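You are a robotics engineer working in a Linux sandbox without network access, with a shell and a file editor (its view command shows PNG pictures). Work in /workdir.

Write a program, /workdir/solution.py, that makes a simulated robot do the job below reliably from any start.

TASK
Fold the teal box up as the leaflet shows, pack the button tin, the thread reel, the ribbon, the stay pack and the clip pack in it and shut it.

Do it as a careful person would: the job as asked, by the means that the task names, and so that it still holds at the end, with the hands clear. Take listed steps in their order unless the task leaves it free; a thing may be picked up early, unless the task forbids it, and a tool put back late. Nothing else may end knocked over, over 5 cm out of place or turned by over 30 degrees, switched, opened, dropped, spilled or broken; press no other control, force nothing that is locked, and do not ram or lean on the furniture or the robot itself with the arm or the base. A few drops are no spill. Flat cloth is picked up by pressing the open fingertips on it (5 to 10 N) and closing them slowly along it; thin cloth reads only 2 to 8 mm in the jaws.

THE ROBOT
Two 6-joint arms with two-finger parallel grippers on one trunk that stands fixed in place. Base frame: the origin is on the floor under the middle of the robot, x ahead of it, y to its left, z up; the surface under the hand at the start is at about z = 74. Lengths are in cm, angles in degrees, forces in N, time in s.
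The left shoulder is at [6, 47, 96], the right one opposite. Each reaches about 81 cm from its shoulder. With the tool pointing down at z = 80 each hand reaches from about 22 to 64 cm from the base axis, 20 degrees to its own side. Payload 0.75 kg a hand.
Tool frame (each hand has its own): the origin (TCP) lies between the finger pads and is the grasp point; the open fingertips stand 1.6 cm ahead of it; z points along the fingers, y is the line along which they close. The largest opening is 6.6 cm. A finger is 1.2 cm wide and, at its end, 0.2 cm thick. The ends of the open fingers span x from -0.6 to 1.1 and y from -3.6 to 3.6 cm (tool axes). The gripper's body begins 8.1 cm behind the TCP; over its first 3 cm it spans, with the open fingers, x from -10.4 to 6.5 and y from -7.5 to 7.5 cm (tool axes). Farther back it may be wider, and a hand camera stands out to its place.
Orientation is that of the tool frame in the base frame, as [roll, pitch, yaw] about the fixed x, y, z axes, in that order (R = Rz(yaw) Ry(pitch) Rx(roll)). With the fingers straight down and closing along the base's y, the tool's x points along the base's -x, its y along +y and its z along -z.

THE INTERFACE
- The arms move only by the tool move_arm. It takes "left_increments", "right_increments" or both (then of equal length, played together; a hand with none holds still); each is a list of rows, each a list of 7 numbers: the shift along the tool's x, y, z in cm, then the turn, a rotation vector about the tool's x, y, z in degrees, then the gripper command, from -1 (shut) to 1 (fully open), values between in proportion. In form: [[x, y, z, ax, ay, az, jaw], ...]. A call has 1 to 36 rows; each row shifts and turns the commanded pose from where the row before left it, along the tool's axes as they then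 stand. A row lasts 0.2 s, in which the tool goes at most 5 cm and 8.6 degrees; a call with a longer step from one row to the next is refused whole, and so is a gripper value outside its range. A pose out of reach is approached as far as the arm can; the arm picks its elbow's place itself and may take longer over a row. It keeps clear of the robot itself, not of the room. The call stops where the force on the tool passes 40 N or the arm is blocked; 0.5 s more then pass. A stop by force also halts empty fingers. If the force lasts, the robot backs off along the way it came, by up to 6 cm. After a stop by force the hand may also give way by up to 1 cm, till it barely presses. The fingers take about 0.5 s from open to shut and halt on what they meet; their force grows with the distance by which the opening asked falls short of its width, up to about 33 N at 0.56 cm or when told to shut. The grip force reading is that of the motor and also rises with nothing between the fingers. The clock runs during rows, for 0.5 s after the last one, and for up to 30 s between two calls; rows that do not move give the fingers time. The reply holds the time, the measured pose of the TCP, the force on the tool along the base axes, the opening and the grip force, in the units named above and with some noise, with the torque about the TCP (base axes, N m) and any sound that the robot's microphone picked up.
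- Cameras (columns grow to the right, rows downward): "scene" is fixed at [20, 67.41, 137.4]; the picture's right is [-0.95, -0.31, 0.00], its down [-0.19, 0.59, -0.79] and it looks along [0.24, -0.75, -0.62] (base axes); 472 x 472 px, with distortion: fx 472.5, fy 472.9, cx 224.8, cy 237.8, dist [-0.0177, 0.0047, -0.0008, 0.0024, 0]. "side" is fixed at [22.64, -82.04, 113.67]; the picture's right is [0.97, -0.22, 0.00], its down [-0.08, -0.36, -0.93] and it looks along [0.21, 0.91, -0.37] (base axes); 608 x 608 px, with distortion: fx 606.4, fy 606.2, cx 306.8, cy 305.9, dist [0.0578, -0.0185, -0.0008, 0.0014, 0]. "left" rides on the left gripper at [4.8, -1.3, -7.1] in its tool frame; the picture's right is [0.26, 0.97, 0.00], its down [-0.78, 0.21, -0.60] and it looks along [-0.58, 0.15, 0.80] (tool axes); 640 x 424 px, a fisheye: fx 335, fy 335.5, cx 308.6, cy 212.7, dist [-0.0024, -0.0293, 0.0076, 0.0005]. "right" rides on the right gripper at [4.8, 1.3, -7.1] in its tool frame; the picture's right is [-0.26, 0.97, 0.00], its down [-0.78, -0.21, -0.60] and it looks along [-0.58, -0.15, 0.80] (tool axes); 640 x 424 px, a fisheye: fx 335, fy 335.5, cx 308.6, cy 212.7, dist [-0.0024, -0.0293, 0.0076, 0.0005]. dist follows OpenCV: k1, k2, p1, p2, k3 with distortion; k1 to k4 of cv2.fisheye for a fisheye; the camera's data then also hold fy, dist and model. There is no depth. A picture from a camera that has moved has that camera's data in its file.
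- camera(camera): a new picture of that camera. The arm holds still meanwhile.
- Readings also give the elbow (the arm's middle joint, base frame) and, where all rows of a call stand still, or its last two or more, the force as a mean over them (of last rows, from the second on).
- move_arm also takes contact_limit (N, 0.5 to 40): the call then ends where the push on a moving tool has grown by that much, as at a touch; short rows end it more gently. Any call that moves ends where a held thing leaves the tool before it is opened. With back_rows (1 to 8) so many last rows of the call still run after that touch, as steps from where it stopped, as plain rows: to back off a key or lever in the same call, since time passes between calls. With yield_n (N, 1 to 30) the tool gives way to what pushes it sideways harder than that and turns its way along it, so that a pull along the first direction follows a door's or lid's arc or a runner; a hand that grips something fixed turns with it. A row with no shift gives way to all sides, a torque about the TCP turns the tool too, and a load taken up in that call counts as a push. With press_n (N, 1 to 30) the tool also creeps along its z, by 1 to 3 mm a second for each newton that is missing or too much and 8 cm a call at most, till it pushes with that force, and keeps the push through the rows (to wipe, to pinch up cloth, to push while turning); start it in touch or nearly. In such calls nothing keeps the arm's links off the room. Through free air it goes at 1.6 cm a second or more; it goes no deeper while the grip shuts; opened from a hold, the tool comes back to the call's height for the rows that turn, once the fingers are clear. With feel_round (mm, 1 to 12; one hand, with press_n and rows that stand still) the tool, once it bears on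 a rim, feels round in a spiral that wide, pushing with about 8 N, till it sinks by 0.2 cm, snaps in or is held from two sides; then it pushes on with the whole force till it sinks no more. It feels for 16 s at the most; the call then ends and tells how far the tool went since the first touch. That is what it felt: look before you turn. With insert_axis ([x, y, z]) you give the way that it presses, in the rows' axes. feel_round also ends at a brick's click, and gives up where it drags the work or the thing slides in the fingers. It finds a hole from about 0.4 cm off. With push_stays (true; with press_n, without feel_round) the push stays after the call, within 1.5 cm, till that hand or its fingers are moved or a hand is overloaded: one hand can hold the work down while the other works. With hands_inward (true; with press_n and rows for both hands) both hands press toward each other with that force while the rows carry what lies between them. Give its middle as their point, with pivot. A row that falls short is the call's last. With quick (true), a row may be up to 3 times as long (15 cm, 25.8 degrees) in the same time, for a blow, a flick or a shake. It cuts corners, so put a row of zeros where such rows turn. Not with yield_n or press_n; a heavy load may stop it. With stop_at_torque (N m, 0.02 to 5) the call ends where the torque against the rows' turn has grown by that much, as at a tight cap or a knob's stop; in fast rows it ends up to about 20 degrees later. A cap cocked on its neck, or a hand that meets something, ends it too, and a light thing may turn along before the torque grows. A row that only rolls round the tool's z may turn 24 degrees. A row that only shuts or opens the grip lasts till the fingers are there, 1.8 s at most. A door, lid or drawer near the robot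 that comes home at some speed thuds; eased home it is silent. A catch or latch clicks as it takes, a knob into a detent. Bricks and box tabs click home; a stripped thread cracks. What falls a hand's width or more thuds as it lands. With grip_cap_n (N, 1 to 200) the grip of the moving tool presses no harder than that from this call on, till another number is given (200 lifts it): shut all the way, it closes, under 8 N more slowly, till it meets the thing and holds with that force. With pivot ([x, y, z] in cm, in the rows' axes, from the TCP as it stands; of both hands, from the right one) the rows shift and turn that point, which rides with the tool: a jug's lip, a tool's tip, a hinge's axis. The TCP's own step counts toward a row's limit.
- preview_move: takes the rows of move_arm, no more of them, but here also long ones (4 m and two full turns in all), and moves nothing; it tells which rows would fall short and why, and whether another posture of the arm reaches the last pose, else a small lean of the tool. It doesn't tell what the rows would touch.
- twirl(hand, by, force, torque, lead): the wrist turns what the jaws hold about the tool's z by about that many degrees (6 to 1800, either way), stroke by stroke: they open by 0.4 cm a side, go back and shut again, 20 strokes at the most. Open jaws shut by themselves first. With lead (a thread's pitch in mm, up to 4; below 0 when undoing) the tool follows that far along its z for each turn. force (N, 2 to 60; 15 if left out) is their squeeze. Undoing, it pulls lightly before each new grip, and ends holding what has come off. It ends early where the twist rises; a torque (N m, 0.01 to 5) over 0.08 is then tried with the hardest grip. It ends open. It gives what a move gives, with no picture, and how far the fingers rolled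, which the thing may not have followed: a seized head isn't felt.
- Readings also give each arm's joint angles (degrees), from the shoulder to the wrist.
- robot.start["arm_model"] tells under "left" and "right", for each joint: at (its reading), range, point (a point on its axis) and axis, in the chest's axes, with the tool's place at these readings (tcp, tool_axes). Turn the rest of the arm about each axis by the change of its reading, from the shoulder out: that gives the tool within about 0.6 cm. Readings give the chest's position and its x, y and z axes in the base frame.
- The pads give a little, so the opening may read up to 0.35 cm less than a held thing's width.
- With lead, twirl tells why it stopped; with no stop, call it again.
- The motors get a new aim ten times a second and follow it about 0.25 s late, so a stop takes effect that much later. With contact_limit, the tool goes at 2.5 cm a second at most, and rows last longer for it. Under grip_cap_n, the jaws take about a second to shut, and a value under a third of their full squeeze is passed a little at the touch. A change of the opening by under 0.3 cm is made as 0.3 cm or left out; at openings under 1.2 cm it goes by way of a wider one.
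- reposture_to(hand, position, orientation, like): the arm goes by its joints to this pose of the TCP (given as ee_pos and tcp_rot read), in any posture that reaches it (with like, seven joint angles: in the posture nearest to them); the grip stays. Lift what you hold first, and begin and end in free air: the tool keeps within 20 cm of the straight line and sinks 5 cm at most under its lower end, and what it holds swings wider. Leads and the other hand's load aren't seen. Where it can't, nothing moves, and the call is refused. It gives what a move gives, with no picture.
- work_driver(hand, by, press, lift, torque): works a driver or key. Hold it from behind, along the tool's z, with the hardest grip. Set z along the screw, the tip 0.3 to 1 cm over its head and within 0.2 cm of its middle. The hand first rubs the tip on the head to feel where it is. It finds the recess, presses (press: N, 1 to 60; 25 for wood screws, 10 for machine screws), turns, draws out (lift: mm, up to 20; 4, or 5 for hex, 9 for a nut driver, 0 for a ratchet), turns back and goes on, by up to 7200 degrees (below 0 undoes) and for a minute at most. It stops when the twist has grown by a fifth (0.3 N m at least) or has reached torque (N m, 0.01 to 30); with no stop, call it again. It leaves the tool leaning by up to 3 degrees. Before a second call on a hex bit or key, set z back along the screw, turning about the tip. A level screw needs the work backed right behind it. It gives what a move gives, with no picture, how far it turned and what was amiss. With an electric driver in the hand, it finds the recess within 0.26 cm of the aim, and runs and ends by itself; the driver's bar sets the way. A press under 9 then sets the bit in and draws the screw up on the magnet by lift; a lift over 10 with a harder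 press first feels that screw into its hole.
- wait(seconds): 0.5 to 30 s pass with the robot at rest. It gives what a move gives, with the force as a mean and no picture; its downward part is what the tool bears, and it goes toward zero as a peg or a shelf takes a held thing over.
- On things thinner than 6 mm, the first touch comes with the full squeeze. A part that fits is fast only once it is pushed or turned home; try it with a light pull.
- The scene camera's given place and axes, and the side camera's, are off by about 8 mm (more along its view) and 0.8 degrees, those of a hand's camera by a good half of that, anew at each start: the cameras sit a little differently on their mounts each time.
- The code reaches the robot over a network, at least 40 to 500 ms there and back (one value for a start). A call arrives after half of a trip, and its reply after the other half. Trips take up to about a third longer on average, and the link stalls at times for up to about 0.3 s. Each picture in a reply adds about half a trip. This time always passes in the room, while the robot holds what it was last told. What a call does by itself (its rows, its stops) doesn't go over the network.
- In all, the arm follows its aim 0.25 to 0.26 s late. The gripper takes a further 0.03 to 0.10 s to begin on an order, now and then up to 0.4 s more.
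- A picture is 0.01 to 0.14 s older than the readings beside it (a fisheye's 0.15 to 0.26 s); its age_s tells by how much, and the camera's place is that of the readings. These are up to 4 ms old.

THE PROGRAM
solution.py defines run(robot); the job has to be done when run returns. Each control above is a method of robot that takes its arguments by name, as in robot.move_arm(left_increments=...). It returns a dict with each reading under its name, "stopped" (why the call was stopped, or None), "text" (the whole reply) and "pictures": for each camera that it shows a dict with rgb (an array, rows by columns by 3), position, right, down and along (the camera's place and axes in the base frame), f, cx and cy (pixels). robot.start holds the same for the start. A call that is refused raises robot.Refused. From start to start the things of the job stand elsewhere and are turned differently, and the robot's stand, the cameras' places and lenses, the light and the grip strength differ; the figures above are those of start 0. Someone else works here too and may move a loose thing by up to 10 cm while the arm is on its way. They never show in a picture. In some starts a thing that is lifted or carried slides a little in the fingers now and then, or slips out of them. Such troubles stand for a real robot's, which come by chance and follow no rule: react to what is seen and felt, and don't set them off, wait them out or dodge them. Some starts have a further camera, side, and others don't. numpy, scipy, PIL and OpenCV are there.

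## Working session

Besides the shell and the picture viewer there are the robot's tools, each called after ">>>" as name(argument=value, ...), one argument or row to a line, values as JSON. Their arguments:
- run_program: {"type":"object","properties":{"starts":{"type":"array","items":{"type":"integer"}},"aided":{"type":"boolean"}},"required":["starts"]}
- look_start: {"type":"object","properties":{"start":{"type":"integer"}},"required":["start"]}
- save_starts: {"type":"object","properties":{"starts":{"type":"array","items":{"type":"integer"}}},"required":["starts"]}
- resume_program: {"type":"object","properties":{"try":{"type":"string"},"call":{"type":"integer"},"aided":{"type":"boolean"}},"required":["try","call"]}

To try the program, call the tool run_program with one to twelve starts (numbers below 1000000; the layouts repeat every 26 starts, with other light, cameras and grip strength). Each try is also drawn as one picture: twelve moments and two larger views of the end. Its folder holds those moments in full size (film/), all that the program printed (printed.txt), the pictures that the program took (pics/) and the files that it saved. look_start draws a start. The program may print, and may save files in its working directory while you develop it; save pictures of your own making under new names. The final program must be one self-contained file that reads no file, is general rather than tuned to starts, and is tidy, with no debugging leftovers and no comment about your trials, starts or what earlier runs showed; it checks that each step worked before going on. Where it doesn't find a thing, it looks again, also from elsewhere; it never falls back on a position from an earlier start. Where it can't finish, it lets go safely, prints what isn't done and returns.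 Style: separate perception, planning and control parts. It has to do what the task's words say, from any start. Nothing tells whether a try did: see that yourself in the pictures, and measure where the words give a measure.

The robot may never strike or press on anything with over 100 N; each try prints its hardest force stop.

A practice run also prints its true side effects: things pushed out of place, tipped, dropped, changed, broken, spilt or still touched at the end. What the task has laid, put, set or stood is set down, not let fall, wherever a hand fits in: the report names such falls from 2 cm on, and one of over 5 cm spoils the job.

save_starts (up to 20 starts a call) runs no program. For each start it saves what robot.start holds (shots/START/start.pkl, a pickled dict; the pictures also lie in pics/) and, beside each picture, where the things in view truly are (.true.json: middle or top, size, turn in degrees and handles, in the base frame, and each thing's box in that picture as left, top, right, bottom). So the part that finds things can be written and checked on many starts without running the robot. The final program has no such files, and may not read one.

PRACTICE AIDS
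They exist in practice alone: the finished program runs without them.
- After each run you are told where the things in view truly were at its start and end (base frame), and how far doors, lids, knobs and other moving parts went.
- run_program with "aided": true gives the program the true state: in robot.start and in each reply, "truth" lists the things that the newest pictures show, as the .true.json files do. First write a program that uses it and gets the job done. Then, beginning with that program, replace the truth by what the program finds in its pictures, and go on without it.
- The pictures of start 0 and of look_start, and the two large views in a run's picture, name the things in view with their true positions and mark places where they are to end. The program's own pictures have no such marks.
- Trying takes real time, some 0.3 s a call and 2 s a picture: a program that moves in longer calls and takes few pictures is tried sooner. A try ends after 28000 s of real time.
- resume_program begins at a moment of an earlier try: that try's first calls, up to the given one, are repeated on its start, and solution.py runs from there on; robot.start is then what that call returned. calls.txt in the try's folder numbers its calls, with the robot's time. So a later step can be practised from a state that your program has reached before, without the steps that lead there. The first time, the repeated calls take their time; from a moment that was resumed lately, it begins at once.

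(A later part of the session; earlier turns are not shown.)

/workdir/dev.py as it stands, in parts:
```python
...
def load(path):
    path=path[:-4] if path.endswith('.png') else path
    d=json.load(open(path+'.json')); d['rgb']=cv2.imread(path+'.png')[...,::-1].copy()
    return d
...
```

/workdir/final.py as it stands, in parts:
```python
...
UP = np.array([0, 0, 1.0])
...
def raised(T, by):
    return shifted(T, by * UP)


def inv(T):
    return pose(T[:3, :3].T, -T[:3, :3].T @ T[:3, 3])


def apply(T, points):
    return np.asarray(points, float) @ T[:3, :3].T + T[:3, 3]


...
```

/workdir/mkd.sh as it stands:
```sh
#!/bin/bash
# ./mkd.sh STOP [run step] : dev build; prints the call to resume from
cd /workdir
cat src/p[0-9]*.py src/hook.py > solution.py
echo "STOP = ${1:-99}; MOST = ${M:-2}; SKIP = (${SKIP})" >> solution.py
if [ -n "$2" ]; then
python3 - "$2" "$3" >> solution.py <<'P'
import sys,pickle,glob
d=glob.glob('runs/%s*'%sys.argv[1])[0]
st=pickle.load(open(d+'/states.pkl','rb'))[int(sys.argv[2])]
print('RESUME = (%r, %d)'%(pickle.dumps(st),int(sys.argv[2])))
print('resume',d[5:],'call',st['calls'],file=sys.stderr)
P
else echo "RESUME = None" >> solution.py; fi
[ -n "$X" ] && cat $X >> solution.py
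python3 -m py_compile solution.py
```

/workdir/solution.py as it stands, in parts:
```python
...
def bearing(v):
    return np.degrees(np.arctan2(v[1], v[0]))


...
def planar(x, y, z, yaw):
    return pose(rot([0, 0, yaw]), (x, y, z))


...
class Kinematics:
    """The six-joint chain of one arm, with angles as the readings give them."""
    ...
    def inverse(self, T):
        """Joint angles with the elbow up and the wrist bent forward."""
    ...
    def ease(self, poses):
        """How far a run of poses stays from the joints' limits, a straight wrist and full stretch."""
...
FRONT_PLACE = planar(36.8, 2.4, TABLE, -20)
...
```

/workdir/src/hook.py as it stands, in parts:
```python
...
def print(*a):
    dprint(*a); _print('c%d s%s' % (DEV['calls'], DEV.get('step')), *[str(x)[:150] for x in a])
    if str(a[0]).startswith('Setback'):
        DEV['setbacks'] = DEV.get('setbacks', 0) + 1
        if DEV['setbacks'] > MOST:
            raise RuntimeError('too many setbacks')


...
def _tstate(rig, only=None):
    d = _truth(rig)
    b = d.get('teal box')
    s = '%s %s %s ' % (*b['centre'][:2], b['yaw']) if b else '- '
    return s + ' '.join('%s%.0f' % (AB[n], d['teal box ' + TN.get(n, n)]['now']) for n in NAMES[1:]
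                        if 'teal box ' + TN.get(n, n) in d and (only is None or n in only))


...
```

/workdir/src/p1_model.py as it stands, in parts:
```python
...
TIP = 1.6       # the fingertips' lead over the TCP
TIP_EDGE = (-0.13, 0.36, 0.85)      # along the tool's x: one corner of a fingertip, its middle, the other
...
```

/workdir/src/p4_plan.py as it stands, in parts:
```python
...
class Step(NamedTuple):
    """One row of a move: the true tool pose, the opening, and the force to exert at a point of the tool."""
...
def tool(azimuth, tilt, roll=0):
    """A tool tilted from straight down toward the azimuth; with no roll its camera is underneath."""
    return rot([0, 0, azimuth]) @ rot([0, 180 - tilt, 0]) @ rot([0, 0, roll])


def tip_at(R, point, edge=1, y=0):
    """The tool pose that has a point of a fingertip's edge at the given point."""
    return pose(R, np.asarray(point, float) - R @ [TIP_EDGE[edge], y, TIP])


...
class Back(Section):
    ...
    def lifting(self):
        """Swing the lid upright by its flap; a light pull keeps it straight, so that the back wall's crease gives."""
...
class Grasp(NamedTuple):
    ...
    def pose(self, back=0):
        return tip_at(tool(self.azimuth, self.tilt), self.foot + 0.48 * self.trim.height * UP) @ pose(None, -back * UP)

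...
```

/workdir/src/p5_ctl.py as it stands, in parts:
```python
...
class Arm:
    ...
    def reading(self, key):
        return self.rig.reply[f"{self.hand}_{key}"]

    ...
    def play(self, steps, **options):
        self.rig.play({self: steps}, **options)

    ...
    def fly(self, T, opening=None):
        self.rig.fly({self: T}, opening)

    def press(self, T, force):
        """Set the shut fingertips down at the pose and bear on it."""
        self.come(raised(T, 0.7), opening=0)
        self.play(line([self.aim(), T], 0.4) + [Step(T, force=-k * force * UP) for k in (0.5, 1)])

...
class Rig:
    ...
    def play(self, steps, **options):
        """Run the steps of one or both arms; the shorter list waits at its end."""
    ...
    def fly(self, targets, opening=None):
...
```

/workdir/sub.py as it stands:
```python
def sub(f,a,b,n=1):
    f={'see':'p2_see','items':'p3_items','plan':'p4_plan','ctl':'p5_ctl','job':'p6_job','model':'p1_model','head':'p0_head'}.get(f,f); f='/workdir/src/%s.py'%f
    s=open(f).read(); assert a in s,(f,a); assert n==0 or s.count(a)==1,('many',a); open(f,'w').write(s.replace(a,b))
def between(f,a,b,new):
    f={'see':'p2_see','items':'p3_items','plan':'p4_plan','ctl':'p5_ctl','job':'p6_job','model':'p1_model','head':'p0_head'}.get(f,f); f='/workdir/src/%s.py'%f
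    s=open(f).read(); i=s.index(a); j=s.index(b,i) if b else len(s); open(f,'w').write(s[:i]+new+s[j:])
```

```bash
cd /workdir && cat > exp/seat2.py <<'E'
def EXTRA(job):
    arm = job.right
    for y, tilt in ((-7.15, 0),):
        top = job.box.T @ tip_at(tool(90, tilt), (0, y, 4.9))
        arm.fly(raised(top, 3), 0)
        arm.press(top, 12)
        print(tilt, 12, _tstate(job.rig, ['front wall', 'wall top', 'inner wall']), apply(inv(job.box.T) @ arm.pose(), (TIP_EDGE[1], 0, TIP)))
        for force in (17, 22):
            arm.play([Step(top, force=-force * UP)] * 2)
            print(tilt, force, _tstate(job.rig, ['front wall', 'wall top', 'inner wall']), apply(inv(job.box.T) @ arm.pose(), (TIP_EDGE[1], 0, TIP)), arm.reading('ft_force'))
        arm.play(arm.lifting(6))
        print('free', _tstate(job.rig, ['front wall', 'wall top', 'inner wall']))
E
grep -n "TIP_EDGE" src/p1_model.py; cat runs/076_start654/dev.txt | tail -20; cat runs/077_start654/dev.txt | tail; python3 - <<'P'
import pickle
print(pickle.load(open('/workdir/runs/076_start654/states.pkl','rb')).keys())
P
```

```text
9:TIP_EDGE = (-0.13, 0.36, 0.85)      # along the tool's x: one corner of a fingertip, its middle, the other
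  c160 t333 #225 109/0 @42.7 3.8 6 err -0.01 -0.48 -0.03 -0.2 LFE-13 | LFE-12
  c167 t350 #234 194/2 @42.8 3.8 5 err 0.19 -0.46 -0.06 -0.7 LFE87 | LFE86
== 6 fold in the right front ear c167 t350
  c170 t356 #239 230/38 @42.6 4.1 5 err -0.04 -0.22 -0.08 -0.6   
  c175 t368 #246 249/23 @38.1 2.1 -15 err -0.05 -0.18 -0.04 -0.2   
  c180 t375 #253 230/6 @38.0 1.6 -15 err -0.14 -0.62 -0.04 -0.2 RFE-8 | RFE-8
  c187 t393 #262 139/1 @38.1 1.8 -15 err -0.09 -0.44 -0.00 -0.2 RFE86 | RFE85
== 7 raise the front wall c187 t393
  c191 t399 #268 126/2 @38.2 1.7 -15 err -0.00 -0.50 -0.11 -0.2 IW1 | IW0
  c197 t412 #276 117/2 @38.3 2.3 -15 err -0.09 -0.48 -0.03 0.1 IW4 | IW5
  c203 t425 #284 107/2 @38.4 3.0 -14 err -0.18 -0.42 0.07 0.8 IW6 | IW10
  c209 t438 #292 122/1 @38.8 3.5 -14 err -0.02 -0.48 -0.02 -0.3 IW12 | IW13
  c211 t440 #296 153/5 @38.6 3.6 -14 err -0.16 -0.42 0.12 -0.4 FW2 WT4 IW6 | FW-0 WT0 IW13
  c222 t468 #309 152/5 @38.8 3.6 -14 err -0.01 -0.39 0.11 -0.4 FW42 WT8 IW11 | FW44 WT1 IW15
== 8 roll in the inner wall and lock it c222 t468
  c227 t477 #316 151/4 @38.8 3.6 -14 err -0.12 -0.38 0.09 -0.4   
    236 heard: click, click
  c239 t510 #330 100/0 @38.9 3.6 -14 err 0.02 -0.35 0.06 -0.2   
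== end t510 38.9 4.0 -14.0 FW89 WT81 BW-0 L0 FL0 LBE84 LW0 RBE84 RW0
real 684 s
== 8 roll in the inner wall and lock it c222 t469
  c227 t476 #6 150/5 @38.8 3.6 -14 err -0.03 -0.37 0.09 -0.4   
    233 heard: click, click
  c239 t508 #20 98/0 @38.8 3.7 -14 err -0.06 -0.31 0.07 -0.5   
== end t508 38.9 4.0 -14.0 FW90 WT79 BW-0 L0 FL0 LBE84 LW0 RBE84 RW0
real 630 s
dict_keys([0, 1, 2, 3, 4, 5, 6, 7, 8, 9])
```

```bash
cd /workdir && X=exp/seat2.py ./mkd.sh 9 076_start654 8
```

```text
resume 076_start654 call 222
```

>>> resume_program(
  try="076_start654",
  call=222,
  aided=true,
)

```text
start 654: the program ran to its end; ended at 519 s after 23 calls; force stops 0; side effects: trim box lid is still touched; picture: runs/078_start654/film.png
truly, at the start (base frame, cm): teal box middle [42.2, 3.8, 74.1], turned 17.0 degrees; button tin middle [41.8, -24.3, 75.9], turned -82.0 degrees; teal box inside top [42.1, 3.9, 74.3], turned 17.0 degrees; thread reel middle [42.9, -32.8, 76.3], turned -82.0 degrees; ribbon middle [50.2, -23.2, 75.7], turned -82.0 degrees; stay pack middle [51.5, -31.5, 75.8], turned 8.0 degrees; clip pack middle [58.9, -24.2, 75.9], turned -82.0 degrees; teal box left side middle [30.8, 0.2, 74.1], turned to 0.0 degrees (shut 90.0, open 0.0); teal box left back ear middle [27.9, 9.6, 74.1], turned to 0.0 degrees (shut 90.0, open 0.0); teal box back wall middle [39.2, 13.2, 74.1], turned to -0.0 degrees (shut 90.0, open 0.0); trim board middle [50.7, -27.3, 74.4], turned -82.0 degrees; teal box left front ear middle [33.9, -9.5, 74.1], turned to -0.0 degrees (shut 90.0, open 0.0); teal box front wall middle [45.2, -5.7, 74.1], turned to -0.0 degrees (shut 90.0, open 0.0); teal box wall top middle [45.9, -8.2, 74.1], turned to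 -0.0 degrees (shut 90.0, open 0.0); teal box left lid wing middle [25.9, 19.2, 74.1], turned to 0.0 degrees (shut 90.0, open 0.0); teal box inner wall middle [46.7, -10.6, 74.1], turned to 0.0 degrees (shut 90.0, open 0.0)
truly, at the end (base frame, cm): teal box middle [38.9, 4.0, 74.2], turned -14.0 degrees; button tin middle [41.8, -24.3, 75.9], turned -82.0 degrees; teal box inside top [39.0, 4.2, 74.3], turned -14.0 degrees; thread reel middle [42.9, -32.8, 76.3], turned -82.0 degrees; ribbon middle [50.2, -23.2, 75.7], turned -82.0 degrees; stay pack middle [51.5, -31.5, 75.8], turned 8.0 degrees; clip pack middle [58.9, -24.2, 75.9], turned -82.0 degrees; teal box lid middle [43.7, 22.7, 74.1], turned to 0.1 degrees (shut 90.0, open 0.0); teal box back wall middle [41.4, 13.6, 74.2], turned to -0.1 degrees (shut 90.0, open 0.0); teal box wall top middle [37.1, -3.1, 78.7], turned to 84.6 degrees (shut 90.0, open 0.0); teal box inner wall middle [37.2, -2.7, 76.5], turned to 94.4 degrees (shut 90.0, open 0.0); teal box front wall middle [37.0, -3.4, 76.4], turned to 89.4 degrees (shut 90.0, open 0.0); teal box left back ear middle [33.8, 13.1, 76.4], turned to 84.5 degrees (shut 90.0, open 0.0); teal box right back ear middle [47.7, 9.6, 76.4], turned to 84.5 degrees (shut 90.0, open 0.0); teal box left lid wing middle [33.2, 25.7, 74.2], turned to 0.1 degrees (shut 90.0, open 0.0); teal box left front ear middle [30.5, -1.4, 76.5], turned to 89.6 degrees (shut 90.0, open 0.0)
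truly, parts that move: teal box left side turns from 90 (shut) to 0 (open) degrees: 0 at the start, 0 to 85.9 on the way, 85.9 at the end; teal box left back ear turns from 90 (shut) to 0 (open) degrees: 0 at the start, 0 to 84.6 on the way, 84.5 at the end; teal box back wall turns from 90 (shut) to 0 (open) degrees: -0 at the start, -3.1 to -0 on the way, -0.1 at the end; teal box left front ear turns from 90 (shut) to 0 (open) degrees: -0 at the start, -0 to 90.1 on the way, 89.6 at the end; teal box front wall turns from 90 (shut) to 0 (open) degrees: -0 at the start, -0 to 89.9 on the way, 89.4 at the end; teal box wall top turns from 90 (shut) to 0 (open) degrees: -0 at the start, -0 to 92.6 on the way, 84.6 at the end; teal box left lid wing turns from 90 (shut) to 0 (open) degrees: 0 at the start, 0 to 0.1 on the way, 0.1 at the end; teal box inner wall turns from 90 (shut) to 0 (open) degrees: 0 at the start, 0 to 110.2 on the way, 94.4 at the end
c239 s8 == end t508 38.9 4.0 -14.0 FW89 WT81 BW-0 L0 FL0 LBE84 LW0 RBE84 RW0
c242 s8 0 12 38.9 4.0 -14.0 FW90 WT81 IW98 [-0.04 -7.23  4.74]
c243 s8 0 17 38.9 4.0 -14.0 FW90 WT81 IW98 [-0.04 -7.18  4.73] [5.5, 8.5, 16.9]
c244 s8 0 22 38.9 4.0 -14.0 FW89 WT84 IW94 [-0.06 -7.22  4.69] [1.3, 1.5, 19.9]
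c245 s8 free 38.9 4.0 -14.0 FW89 WT85 IW94
c245 s8 real 68 s
```

```bash
cd /workdir && python3 - <<'P'
from sub import sub
sub('job','''        top = self.box.T @ tip_at(tool(90, 10), (0, -7.15, 4.9))
        arm.fly(raised(top, 3), 0)
        arm.press(top, 12)
        for force in (17, 22):
            if self.rig.clicks < 2:
                arm.play([Step(top, force=-force * UP)] * 2)
''','''        top = self.box.T @ tip_at(tool(90, 0), (0, -7.15, 4.9))
        arm.fly(raised(top, 3), 0)
        arm.press(top, 12)
        for force in (17, 22):
            arm.play([Step(top, force=-force * UP)] * 2)
''')
P
cat src/p[0-9]*.py > cand.py && python3 - <<'P'
import cand as c, numpy as np
k=c.Kinematics('right')
print(c.FRONT_PLACE[:3,3], c.bearing(c.FRONT_PLACE[:2,0]))
for tilt in (10,0):
    e=[]
    for dx in (-4,0,4):
        for dy in (-4,0,4):
            for a in (-10,0,10):
                B=c.FRONT_PLACE@c.planar(dx,dy,0,a)
                top=B@c.tip_at(c.tool(90,tilt),(0,-7.15,4.9))
                e.append(k.ease([top,c.raised(top,3),c.raised(top,6)]))
    print(tilt,np.round([min(e),np.median(e),max(e)],1), np.round(k.inverse(c.FRONT_PLACE@c.tip_at(c.tool(90,tilt),(0,-7.15,4.9)))))
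P
cp cand.py solution.py; diff solution_075.py solution.py; md5sum solution.py
```

```text
[36.8  2.4 74. ] -20.0
10 [22.9 33.3 40.8] [ 55.  37.  86.   3.  48. -17.]
0 [10.5 27.2 35.5] [ 56.  43.  74.   0.  63. -14.]
1529c1529
<         top = self.box.T @ tip_at(tool(90, 10), (0, -7.15, 4.9))
---
>         top = self.box.T @ tip_at(tool(90, 0), (0, -7.15, 4.9))
1533,1534c1533
<             if self.rig.clicks < 2:
<                 arm.play([Step(top, force=-force * UP)] * 2)
---
>             arm.play([Step(top, force=-force * UP)] * 2)
36ae240399986180c83030b2127599c8  solution.py
```

>>> run_program(
  starts=[2094,2381,2668,2955,3242,3531,3820,4107,4371,4659,4952,5245],
  aided=false,
)

```text
start 2094: the program ran to its end; ended at 1239 s after 494 calls; force stops 0; side effects: none; picture: runs/079_start2094/film.png
truly, at the start (base frame, cm): teal box middle [41.8, 1.4, 74.1], turned -22.0 degrees; button tin middle [35.5, -26.0, 75.9], turned -108.0 degrees; teal box inside top [41.9, 1.5, 74.3], turned -22.0 degrees; thread reel middle [33.0, -34.2, 76.3], turned -108.0 degrees; ribbon middle [43.6, -28.6, 75.7], turned -108.0 degrees; stay pack middle [41.3, -36.6, 75.8], turned -18.0 degrees; clip pack middle [51.1, -33.2, 75.9], turned -108.0 degrees; teal box left front ear middle [27.0, -3.6, 74.1], turned to -0.0 degrees (shut 90.0, open 0.0); teal box front wall middle [38.1, -7.8, 74.1], turned to -0.0 degrees (shut 90.0, open 0.0); teal box wall top middle [37.1, -10.2, 74.1], turned to -0.0 degrees (shut 90.0, open 0.0); teal box left side middle [30.8, 5.9, 74.1], turned to 0.0 degrees (shut 90.0, open 0.0); teal box inner wall middle [36.1, -12.6, 74.1], turned to 0.0 degrees (shut 90.0, open 0.0); teal box left back ear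 middle [34.5, 15.0, 74.1], turned to 0.0 degrees (shut 90.0, open 0.0); teal box right front ear middle [49.0, -12.5, 74.1], turned to -0.0 degrees (shut 90.0, open 0.0); teal box back wall middle [45.6, 10.6, 74.1], turned to -0.0 degrees (shut 90.0, open 0.0); trim board middle [42.4, -32.6, 74.4], turned -108.0 degrees
truly, at the end (base frame, cm): teal box middle [39.1, 2.9, 74.1], turned -2.0 degrees; button tin middle [35.4, 5.9, 75.4], turned -102.0 degrees; teal box inside top [39.1, 3.1, 74.3], turned -2.0 degrees; thread reel middle [43.8, 1.0, 75.8], turned -88.0 degrees; ribbon middle [42.7, 6.5, 75.2], turned -108.0 degrees; stay pack middle [39.0, 1.0, 75.3], turned 89.0 degrees; clip pack middle [34.3, 0.9, 75.4], turned -91.0 degrees; teal box wall top middle [38.9, -4.4, 78.7], turned to 85.8 degrees (shut 90.0, open 0.0); teal box left front ear middle [32.1, -4.2, 76.4], turned to 89.6 degrees (shut 90.0, open 0.0); teal box front wall middle [38.9, -4.8, 76.4], turned to 89.3 degrees (shut 90.0, open 0.0); teal box lid flap middle [38.9, -3.6, 77.0], turned to 87.2 degrees (shut 90.0, open 0.0); teal box inner wall middle [38.9, -4.0, 76.5], turned to 93.3 degrees (shut 90.0, open 0.0); trim board middle [42.4, -32.6, 74.4], turned -108.0 degrees; teal box left back ear middle [32.2, 10.5, 76.4], turned to 89.3 degrees (shut 90.0, open 0.0); teal box right front ear middle [45.7, -4.6, 76.4], turned to 89.6 degrees (shut 90.0, open 0.0); teal box back wall middle [39.3, 10.7, 76.4], turned to 87.2 degrees (shut 90.0, open 0.0)
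truly, parts that move: teal box left front ear turns from 90 (shut) to 0 (open) degrees: -0 at the start, -25.6 to 142.2 on the way, 89.6 at the end; teal box front wall turns from 90 (shut) to 0 (open) degrees: -0 at the start, -2.6 to 89.9 on the way, 89.3 at the end; teal box wall top turns from 90 (shut) to 0 (open) degrees: -0 at the start, -0.1 to 97.5 on the way, 85.8 at the end; teal box left side turns from 90 (shut) to 0 (open) degrees: 0 at the start, 0 to 145.4 on the way, 89 at the end; teal box inner wall turns from 90 (shut) to 0 (open) degrees: 0 at the start, 0 to 109.1 on the way, 93.3 at the end; teal box left back ear turns from 90 (shut) to 0 (open) degrees: 0 at the start, -25.6 to 142.2 on the way, 89.3 at the end; teal box right front ear turns from 90 (shut) to 0 (open) degrees: -0 at the start, -19.7 to 133.7 on the way, 89.6 at the end; teal box back wall turns from 90 (shut) to 0 (open) degrees: -0 at the start, -4.1 to 90.6 on the way, 87.2 at the end
Setback: the box has left its place

start 2381: the program ran to its end; ended at 1157 s after 483 calls; force stops 0; side effects: none; picture: runs/079_start2381/film.png
truly, at the start (base frame, cm): teal box middle [42.0, -1.5, 74.1], turned -2.0 degrees; button tin middle [36.5, -23.4, 75.9], turned -99.0 degrees; teal box inside top [42.0, -1.3, 74.3], turned -2.0 degrees; thread reel middle [35.1, -31.8, 76.3], turned -99.0 degrees; ribbon middle [44.9, -24.7, 75.7], turned -99.0 degrees; stay pack middle [43.7, -33.1, 75.8], turned -9.0 degrees; clip pack middle [52.9, -28.3, 75.9], turned -99.0 degrees; teal box left side middle [30.1, -1.1, 74.1], turned to 0.0 degrees (shut 90.0, open 0.0); teal box left back ear middle [30.5, 8.8, 74.1], turned to 0.0 degrees (shut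 90.0, open 0.0); teal box left front ear middle [29.8, -11.3, 74.1], turned to -0.0 degrees (shut 90.0, open 0.0); teal box back wall middle [42.4, 8.4, 74.1], turned to -0.0 degrees (shut 90.0, open 0.0); teal box front wall middle [41.7, -11.4, 74.1], turned to -0.0 degrees (shut 90.0, open 0.0); teal box wall top middle [41.6, -14.0, 74.1], turned to -0.0 degrees (shut 90.0, open 0.0); teal box left lid wing middle [31.8, 18.5, 74.1], turned to 0.0 degrees (shut 90.0, open 0.0); teal box inner wall middle [41.5, -16.6, 74.1], turned to 0.0 degrees (shut 90.0, open 0.0); teal box lid middle [42.7, 17.8, 74.1], turned to 0.0 degrees (shut 90.0, open 0.0)
truly, at the end (base frame, cm): teal box middle [39.7, 2.3, 74.1], turned -1.0 degrees; button tin middle [36.0, 5.5, 75.4], turned -94.0 degrees; teal box inside top [39.7, 2.5, 74.3], turned -1.0 degrees; thread reel middle [44.5, -0.1, 75.8], turned -80.0 degrees; ribbon middle [42.9, 5.7, 75.2], turned -99.0 degrees; stay pack middle [39.6, 0.4, 75.3], turned 89.0 degrees; clip pack middle [34.7, 0.1, 75.4], turned -90.0 degrees; teal box wall top middle [39.6, -5.1, 78.7], turned to 89.5 degrees (shut 90.0, open 0.0); teal box left front ear middle [32.8, -5.0, 76.4], turned to 89.6 degrees (shut 90.0, open 0.0); teal box front wall middle [39.6, -5.4, 76.4], turned to 89.3 degrees (shut 90.0, open 0.0); teal box lid flap middle [39.7, -4.2, 77.0], turned to 87.1 degrees (shut 90.0, open 0.0); teal box inner wall middle [39.7, -4.7, 76.4], turned to 89.6 degrees (shut 90.0, open 0.0); trim board middle [44.2, -28.9, 74.4], turned -99.0 degrees; teal box left back ear middle [32.7, 9.7, 76.4], turned to 89.3 degrees (shut 90.0, open 0.0); teal box right front ear middle [46.5, -5.1, 76.4], turned to 89.6 degrees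 (shut 90.0, open 0.0); teal box left lid wing middle [30.6, 2.8, 77.0], turned to 91.4 degrees (shut 90.0, open 0.0)
truly, parts that move: teal box left side turns from 90 (shut) to 0 (open) degrees: 0 at the start, 0 to 148.2 on the way, 89.1 at the end; teal box left back ear turns from 90 (shut) to 0 (open) degrees: 0 at the start, -27.8 to 142.1 on the way, 89.3 at the end; teal box left front ear turns from 90 (shut) to 0 (open) degrees: -0 at the start, -27.5 to 142.5 on the way, 89.6 at the end; teal box back wall turns from 90 (shut) to 0 (open) degrees: -0 at the start, -3.6 to 90.6 on the way, 87.2 at the end; teal box front wall turns from 90 (shut) to 0 (open) degrees: -0 at the start, -1.3 to 89.9 on the way, 89.3 at the end; teal box wall top turns from 90 (shut) to 0 (open) degrees: -0 at the start, -0.1 to 97.7 on the way, 89.5 at the end; teal box left lid wing turns from 90 (shut) to 0 (open) degrees: 0 at the start, 0 to 157.8 on the way, 91.4 at the end; teal box inner wall turns from 90 (shut) to 0 (open) degrees: 0 at the start, 0 to 109.7 on the way, 89.6 at the end
Setback: the box has left its place

start 2668: the program ran to its end; ended at 1014 s after 500 calls; force stops 1, the hardest at 40 N; side effects: none; picture: runs/079_start2668/film.png
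truly, at the start (base frame, cm): teal box middle [47.4, 2.9, 74.1], turned 5.0 degrees; button tin middle [39.8, -25.1, 75.9], turned -83.0 degrees; teal box inside top [47.3, 3.1, 74.3], turned 5.0 degrees; thread reel middle [40.8, -33.7, 76.3], turned -83.0 degrees; ribbon middle [48.2, -24.1, 75.7], turned -83.0 degrees; stay pack middle [49.4, -32.4, 75.8], turned 7.0 degrees; clip pack middle [56.9, -25.2, 75.9], turned -83.0 degrees; trim board middle [48.7, -28.3, 74.4], turned -83.0 degrees; teal box left front ear middle [36.4, -8.3, 74.1], turned to -0.0 degrees (shut 90.0, open 0.0); teal box left side middle [35.5, 1.8, 74.1], turned to 0.0 degrees (shut 90.0, open 0.0); teal box inner wall middle [48.7, -12.1, 74.1], turned to 0.0 degrees (shut 90.0, open 0.0); teal box left back ear middle [34.6, 11.6, 74.1], turned to 0.0 degrees (shut 90.0, open 0.0); teal box wall top middle [48.5, -9.6, 74.1], turned to -0.0 degrees (shut 90.0, open 0.0); teal box front wall middle [48.2, -7.0, 74.1], turned to -0.0 degrees (shut 90.0, open 0.0); teal box back wall middle [46.5, 12.8, 74.1], turned to -0.0 degrees (shut 90.0, open 0.0); teal box left lid wing middle [34.7, 21.4, 74.1], turned to 0.0 degrees (shut 90.0, open 0.0)
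truly, at the end (base frame, cm): teal box middle [39.3, 2.1, 74.1], turned -2.0 degrees; button tin middle [35.9, 5.6, 75.4], turned -103.0 degrees; teal box inside top [39.3, 2.3, 74.3], turned -2.0 degrees; thread reel middle [43.9, -0.1, 75.8], turned -65.0 degrees; ribbon middle [42.7, 5.7, 75.2], turned -84.0 degrees; stay pack middle [39.1, -0.1, 75.3], turned 88.0 degrees; clip pack middle [34.4, 0.3, 75.4], turned -93.0 degrees; teal box wall top middle [39.0, -5.3, 78.7], turned to 89.5 degrees (shut 90.0, open 0.0); teal box left front ear middle [32.2, -5.0, 76.4], turned to 89.6 degrees (shut 90.0, open 0.0); teal box front wall middle [39.0, -5.6, 76.4], turned to 89.3 degrees (shut 90.0, open 0.0); teal box lid flap middle [39.0, -4.4, 77.0], turned to 87.2 degrees (shut 90.0, open 0.0); teal box inner wall middle [39.0, -4.9, 76.4], turned to 89.6 degrees (shut 90.0, open 0.0); teal box left back ear middle [32.5, 9.7, 76.4], turned to 89.4 degrees (shut 90.0, open 0.0); teal box right front ear middle [45.8, -5.5, 76.4], turned to 89.6 degrees (shut 90.0, open 0.0); teal box left lid wing middle [30.0, 2.9, 77.0], turned to 87.6 degrees (shut 90.0, open 0.0); teal box left side middle [29.6, 2.5, 76.4], turned to 89.7 degrees (shut 90.0, open 0.0)
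truly, parts that move: teal box left front ear turns from 90 (shut) to 0 (open) degrees: -0 at the start, -33.1 to 142.4 on the way, 89.6 at the end; teal box left side turns from 90 (shut) to 0 (open) degrees: 0 at the start, 0 to 149.7 on the way, 89.7 at the end; teal box inner wall turns from 90 (shut) to 0 (open) degrees: 0 at the start, 0 to 109.6 on the way, 89.6 at the end; teal box left back ear turns from 90 (shut) to 0 (open) degrees: 0 at the start, -33.5 to 142.2 on the way, 89.4 at the end; teal box wall top turns from 90 (shut) to 0 (open) degrees: -0 at the start, -0.1 to 97.6 on the way, 89.5 at the end; teal box front wall turns from 90 (shut) to 0 (open) degrees: -0 at the start, -3.1 to 90.6 on the way, 89.3 at the end; teal box back wall turns from 90 (shut) to 0 (open) degrees: -0 at the start, -3 to 90.6 on the way, 87.1 at the end; teal box left lid wing turns from 90 (shut) to 0 (open) degrees: 0 at the start, 0 to 155 on the way, 87.6 at the end
Setback: stopped in row 12 (left hand): the force on the tool passed its limit at 40 N (the readings are from after the stop); the commanded pose is now the measured one
Setback: the button tin isn't between the fingers

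start 2955: the program ran to its end; ended at 1085 s after 470 calls; force stops 0; side effects: none; picture: runs/079_start2955/film.png
truly, at the start (base frame, cm): teal box middle [44.4, 4.2, 74.1], turned -10.0 degrees; button tin middle [37.6, -26.3, 75.9], turned -84.0 degrees; teal box inside top [44.5, 4.3, 74.3], turned -10.0 degrees; thread reel middle [38.5, -34.9, 76.3], turned -84.0 degrees; ribbon middle [46.1, -25.4, 75.7], turned -84.0 degrees; stay pack middle [47.2, -33.7, 75.8], turned 6.0 degrees; clip pack middle [54.8, -26.7, 75.9], turned -84.0 degrees; teal box left side middle [32.7, 6.2, 74.1], turned to 0.0 degrees (shut 90.0, open 0.0); trim board middle [46.5, -29.6, 74.4], turned -84.0 degrees; teal box left front ear middle [31.0, -3.9, 74.1], turned to -0.0 degrees (shut 90.0, open 0.0); teal box left back ear middle [34.4, 15.9, 74.1], turned to 0.0 degrees (shut 90.0, open 0.0); teal box front wall middle [42.8, -5.6, 74.1], turned to -0.0 degrees (shut 90.0, open 0.0); teal box back wall middle [46.1, 13.9, 74.1], turned to -0.0 degrees (shut 90.0, open 0.0); teal box wall top middle [42.3, -8.2, 74.1], turned to -0.0 degrees (shut 90.0, open 0.0); teal box inner wall middle [41.9, -10.7, 74.1], turned to 0.0 degrees (shut 90.0, open 0.0); teal box left lid wing middle [37.0, 25.3, 74.1], turned to 0.0 degrees (shut 90.0, open 0.0)
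truly, at the end (base frame, cm): teal box middle [40.1, 2.4, 74.1], turned -2.0 degrees; button tin middle [36.4, 5.6, 75.4], turned -80.0 degrees; teal box inside top [40.1, 2.6, 74.3], turned -2.0 degrees; thread reel middle [44.8, 0.3, 75.8], turned -66.0 degrees; ribbon middle [43.7, 5.7, 75.2], turned -86.0 degrees; stay pack middle [39.9, 0.1, 75.3], turned 88.0 degrees; clip pack middle [35.1, 0.6, 75.4], turned -92.0 degrees; teal box wall top middle [39.8, -4.9, 78.7], turned to 90.5 degrees (shut 90.0, open 0.0); teal box left front ear middle [33.0, -4.7, 76.4], turned to 89.6 degrees (shut 90.0, open 0.0); teal box front wall middle [39.8, -5.3, 76.4], turned to 89.3 degrees (shut 90.0, open 0.0); teal box lid flap middle [39.8, -4.1, 76.9], turned to 86.8 degrees (shut 90.0, open 0.0); teal box inner wall middle [39.8, -4.5, 76.4], turned to 88.6 degrees (shut 90.0, open 0.0); teal box left back ear middle [33.2, 10.0, 76.4], turned to 89.4 degrees (shut 90.0, open 0.0); trim board middle [46.5, -29.6, 74.4], turned -84.0 degrees; teal box right front ear middle [46.6, -5.2, 76.4], turned to 89.6 degrees (shut 90.0, open 0.0); teal box left lid wing middle [30.9, 3.2, 77.0], turned to 90.9 degrees (shut 90.0, open 0.0)
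truly, parts that move: teal box left side turns from 90 (shut) to 0 (open) degrees: 0 at the start, 0 to 148.4 on the way, 89.7 at the end; teal box left front ear turns from 90 (shut) to 0 (open) degrees: -0 at the start, -27.8 to 142.3 on the way, 89.6 at the end; teal box left back ear turns from 90 (shut) to 0 (open) degrees: 0 at the start, -28 to 141.8 on the way, 89.4 at the end; teal box front wall turns from 90 (shut) to 0 (open) degrees: -0 at the start, -2 to 89.9 on the way, 89.3 at the end; teal box back wall turns from 90 (shut) to 0 (open) degrees: -0 at the start, -2.8 to 90.6 on the way, 87.2 at the end; teal box wall top turns from 90 (shut) to 0 (open) degrees: -0 at the start, -0.1 to 97.6 on the way, 90.5 at the end; teal box inner wall turns from 90 (shut) to 0 (open) degrees: 0 at the start, 0 to 109.9 on the way, 88.6 at the end; teal box left lid wing turns from 90 (shut) to 0 (open) degrees: 0 at the start, 0 to 156.8 on the way, 90.9 at the end
Setback: the box has left its place

start 3242: the program ran to its end; ended at 1081 s after 491 calls; force stops 2, the hardest at 40 N; side effects: none; picture: runs/079_start3242/film.png
truly, at the start (base frame, cm): teal box middle [42.9, 3.4, 74.1], turned -18.0 degrees; button tin middle [37.5, -27.3, 75.9], turned -92.0 degrees; teal box inside top [43.0, 3.6, 74.3], turned -18.0 degrees; thread reel middle [37.2, -35.9, 76.3], turned -92.0 degrees; ribbon middle [46.0, -27.6, 75.7], turned -92.0 degrees; stay pack middle [45.9, -36.0, 75.8], turned -2.0 degrees; clip pack middle [54.4, -30.1, 75.9], turned -92.0 degrees; teal box left front ear middle [28.4, -2.5, 74.1], turned to -0.0 degrees (shut 90.0, open 0.0); teal box left side middle [31.6, 7.1, 74.1], turned to 0.0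 degrees (shut 90.0, open 0.0); teal box front wall middle [39.8, -6.0, 74.1], turned to -0.0 degrees (shut 90.0, open 0.0); teal box wall top middle [39.0, -8.5, 74.1], turned to -0.0 degrees (shut 90.0, open 0.0); teal box inner wall middle [38.2, -10.9, 74.1], turned to 0.0 degrees (shut 90.0, open 0.0); teal box left back ear middle [34.7, 16.5, 74.1], turned to 0.0 degrees (shut 90.0, open 0.0); teal box back wall middle [46.0, 12.8, 74.1], turned to -0.0 degrees (shut 90.0, open 0.0); teal box right front ear middle [51.0, -10.0, 74.1], turned to -0.0 degrees (shut 90.0, open 0.0); teal box right side middle [54.2, -0.3, 74.1], turned to 0.0 degrees (shut 90.0, open 0.0)
truly, at the end (base frame, cm): teal box middle [39.2, 2.6, 74.1], turned -1.0 degrees; button tin middle [35.4, 6.1, 75.4], turned -87.0 degrees; teal box inside top [39.2, 2.8, 74.3], turned -1.0 degrees; thread reel middle [43.7, 0.5, 75.8], turned -71.0 degrees; ribbon middle [42.5, 6.1, 75.2], turned -94.0 degrees; stay pack middle [38.9, 0.5, 75.3], turned 89.0 degrees; clip pack middle [34.3, 1.0, 75.4], turned -91.0 degrees; teal box wall top middle [39.0, -4.7, 78.7], turned to 88.8 degrees (shut 90.0, open 0.0); teal box left front ear middle [32.2, -4.5, 76.4], turned to 89.6 degrees (shut 90.0, open 0.0); teal box front wall middle [39.0, -5.0, 76.4], turned to 89.3 degrees (shut 90.0, open 0.0); teal box lid flap middle [39.0, -3.9, 77.0], turned to 87.3 degrees (shut 90.0, open 0.0); teal box inner wall middle [39.0, -4.3, 76.5], turned to 90.3 degrees (shut 90.0, open 0.0); teal box left back ear middle [32.3, 10.2, 76.4], turned to 89.4 degrees (shut 90.0, open 0.0); teal box right front ear middle [45.8, -4.9, 76.4], turned to 89.6 degrees (shut 90.0, open 0.0); trim board middle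 [45.9, -31.8, 74.4], turned -92.0 degrees; teal box left lid wing middle [30.1, 3.3, 77.0], turned to 92.0 degrees (shut 90.0, open 0.0)
truly, parts that move: teal box left front ear turns from 90 (shut) to 0 (open) degrees: -0 at the start, -31.4 to 142 on the way, 89.6 at the end; teal box left side turns from 90 (shut) to 0 (open) degrees: 0 at the start, 0 to 147.6 on the way, 89.8 at the end; teal box front wall turns from 90 (shut) to 0 (open) degrees: -0 at the start, -1.8 to 90.6 on the way, 89.3 at the end; teal box wall top turns from 90 (shut) to 0 (open) degrees: -0 at the start, -0.1 to 97.5 on the way, 88.8 at the end; teal box inner wall turns from 90 (shut) to 0 (open) degrees: 0 at the start, 0 to 109.3 on the way, 90.3 at the end; teal box left back ear turns from 90 (shut) to 0 (open) degrees: 0 at the start, -31.4 to 142.3 on the way, 89.4 at the end; teal box back wall turns from 90 (shut) to 0 (open) degrees: -0 at the start, -3.5 to 90.6 on the way, 87.1 at the end; teal box right front ear turns from 90 (shut) to 0 (open) degrees: -0 at the start, -27.8 to 140.2 on the way, 89.6 at the end
Setback: stopped in row 16 (left hand): the force on the tool passed its limit at 40 N (the readings are from after the stop); the commanded pose is now the measured one
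Setback: stopped in row 12 (right hand): the force on the tool passed its limit at 40 N (the readings are from after the stop); the commanded pose is now the measured one

start 3531: the program ran to its end; ended at 980 s after 482 calls; force stops 0; side effects: none; picture: runs/079_start3531/film.png
truly, at the start (base frame, cm): teal box middle [41.3, 3.7, 74.1], turned 29.0 degrees; button tin middle [40.3, -26.8, 75.9], turned -112.0 degrees; teal box inside top [41.2, 3.9, 74.3], turned 29.0 degrees; thread reel middle [37.1, -34.8, 76.3], turned -112.0 degrees; ribbon middle [48.2, -30.0, 75.7], turned -112.0 degrees; stay pack middle [45.3, -37.8, 75.8], turned -22.0 degrees; clip pack middle [55.3, -35.2, 75.9], turned -112.0 degrees; teal box left side middle [30.8, -2.0, 74.1], turned to 0.0 degrees (shut 90.0, open 0.0); teal box back wall middle [36.6, 12.4, 74.1], turned to -0.0 degrees (shut 90.0, open 0.0); teal box left back ear middle [26.1, 6.7, 74.1], turned to 0.0 degrees (shut 90.0, open 0.0); teal box front wall middle [46.1, -5.0, 74.1], turned to -0.0 degrees (shut 90.0, open 0.0); teal box left front ear middle [35.7, -10.9, 74.1], turned to -0.0 degrees (shut 90.0, open 0.0); teal box wall top middle [47.3, -7.3, 74.1], turned to -0.0 degrees (shut 90.0, open 0.0); trim board middle [46.7, -33.8, 74.4], turned -112.0 degrees; teal box lid middle [32.1, 20.7, 74.1], turned to -0.0 degrees (shut 90.0, open 0.0); teal box right side middle [51.8, 9.4, 74.1], turned to 0.0 degrees (shut 90.0, open 0.0)
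truly, at the end (base frame, cm): teal box middle [39.2, 1.8, 74.1], turned -2.0 degrees; button tin middle [35.5, 5.6, 75.4], turned -107.0 degrees; teal box inside top [39.2, 2.0, 74.3], turned -2.0 degrees; thread reel middle [43.9, -0.2, 75.8], turned -92.0 degrees; ribbon middle [42.5, 5.5, 75.2], turned -112.0 degrees; stay pack middle [39.1, -0.3, 75.3], turned -92.0 degrees; clip pack middle [34.3, 0.3, 75.4], turned -92.0 degrees; teal box wall top middle [39.0, -5.5, 78.7], turned to 89.4 degrees (shut 90.0, open 0.0); teal box left front ear middle [32.1, -5.3, 76.4], turned to 89.6 degrees (shut 90.0, open 0.0); teal box front wall middle [38.9, -5.9, 76.4], turned to 89.3 degrees (shut 90.0, open 0.0); teal box lid flap middle [39.0, -4.7, 76.9], turned to 87.0 degrees (shut 90.0, open 0.0); teal box inner wall middle [39.0, -5.1, 76.4], turned to 89.7 degrees (shut 90.0, open 0.0); teal box left back ear middle [32.2, 9.4, 76.4], turned to 89.3 degrees (shut 90.0, open 0.0); teal box right front ear middle [45.8, -5.7, 76.4], turned to 89.6 degrees (shut 90.0, open 0.0); teal box left lid wing middle [30.1, 2.5, 77.0], turned to 93.1 degrees (shut 90.0, open 0.0); teal box left side middle [29.5, 2.1, 76.4], turned to 89.4 degrees (shut 90.0, open 0.0)
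truly, parts that move: teal box left side turns from 90 (shut) to 0 (open) degrees: 0 at the start, 0 to 149.6 on the way, 89.4 at the end; teal box back wall turns from 90 (shut) to 0 (open) degrees: -0 at the start, -2.1 to 90.6 on the way, 87.1 at the end; teal box left back ear turns from 90 (shut) to 0 (open) degrees: 0 at the start, -40.2 to 150.3 on the way, 89.3 at the end; teal box front wall turns from 90 (shut) to 0 (open) degrees: -0 at the start, -2.5 to 89.9 on the way, 89.3 at the end; teal box left front ear turns from 90 (shut) to 0 (open) degrees: -0 at the start, -40.2 to 150.2 on the way, 89.6 at the end; teal box wall top turns from 90 (shut) to 0 (open) degrees: -0 at the start, -0.1 to 97.3 on the way, 89.4 at the end; teal box lid turns from 90 (shut) to 0 (open) degrees: -0 at the start, -0.2 to 92.4 on the way, 92.4 at the end; teal box right side turns from 90 (shut) to 0 (open) degrees: 0 at the start, 0 to 144.7 on the way, 89.2 at the end
Setback: the box has left its place

start 3820: the program ran to its end; ended at 1084 s after 515 calls; force stops 0; side effects: none; picture: runs/079_start3820/film.png
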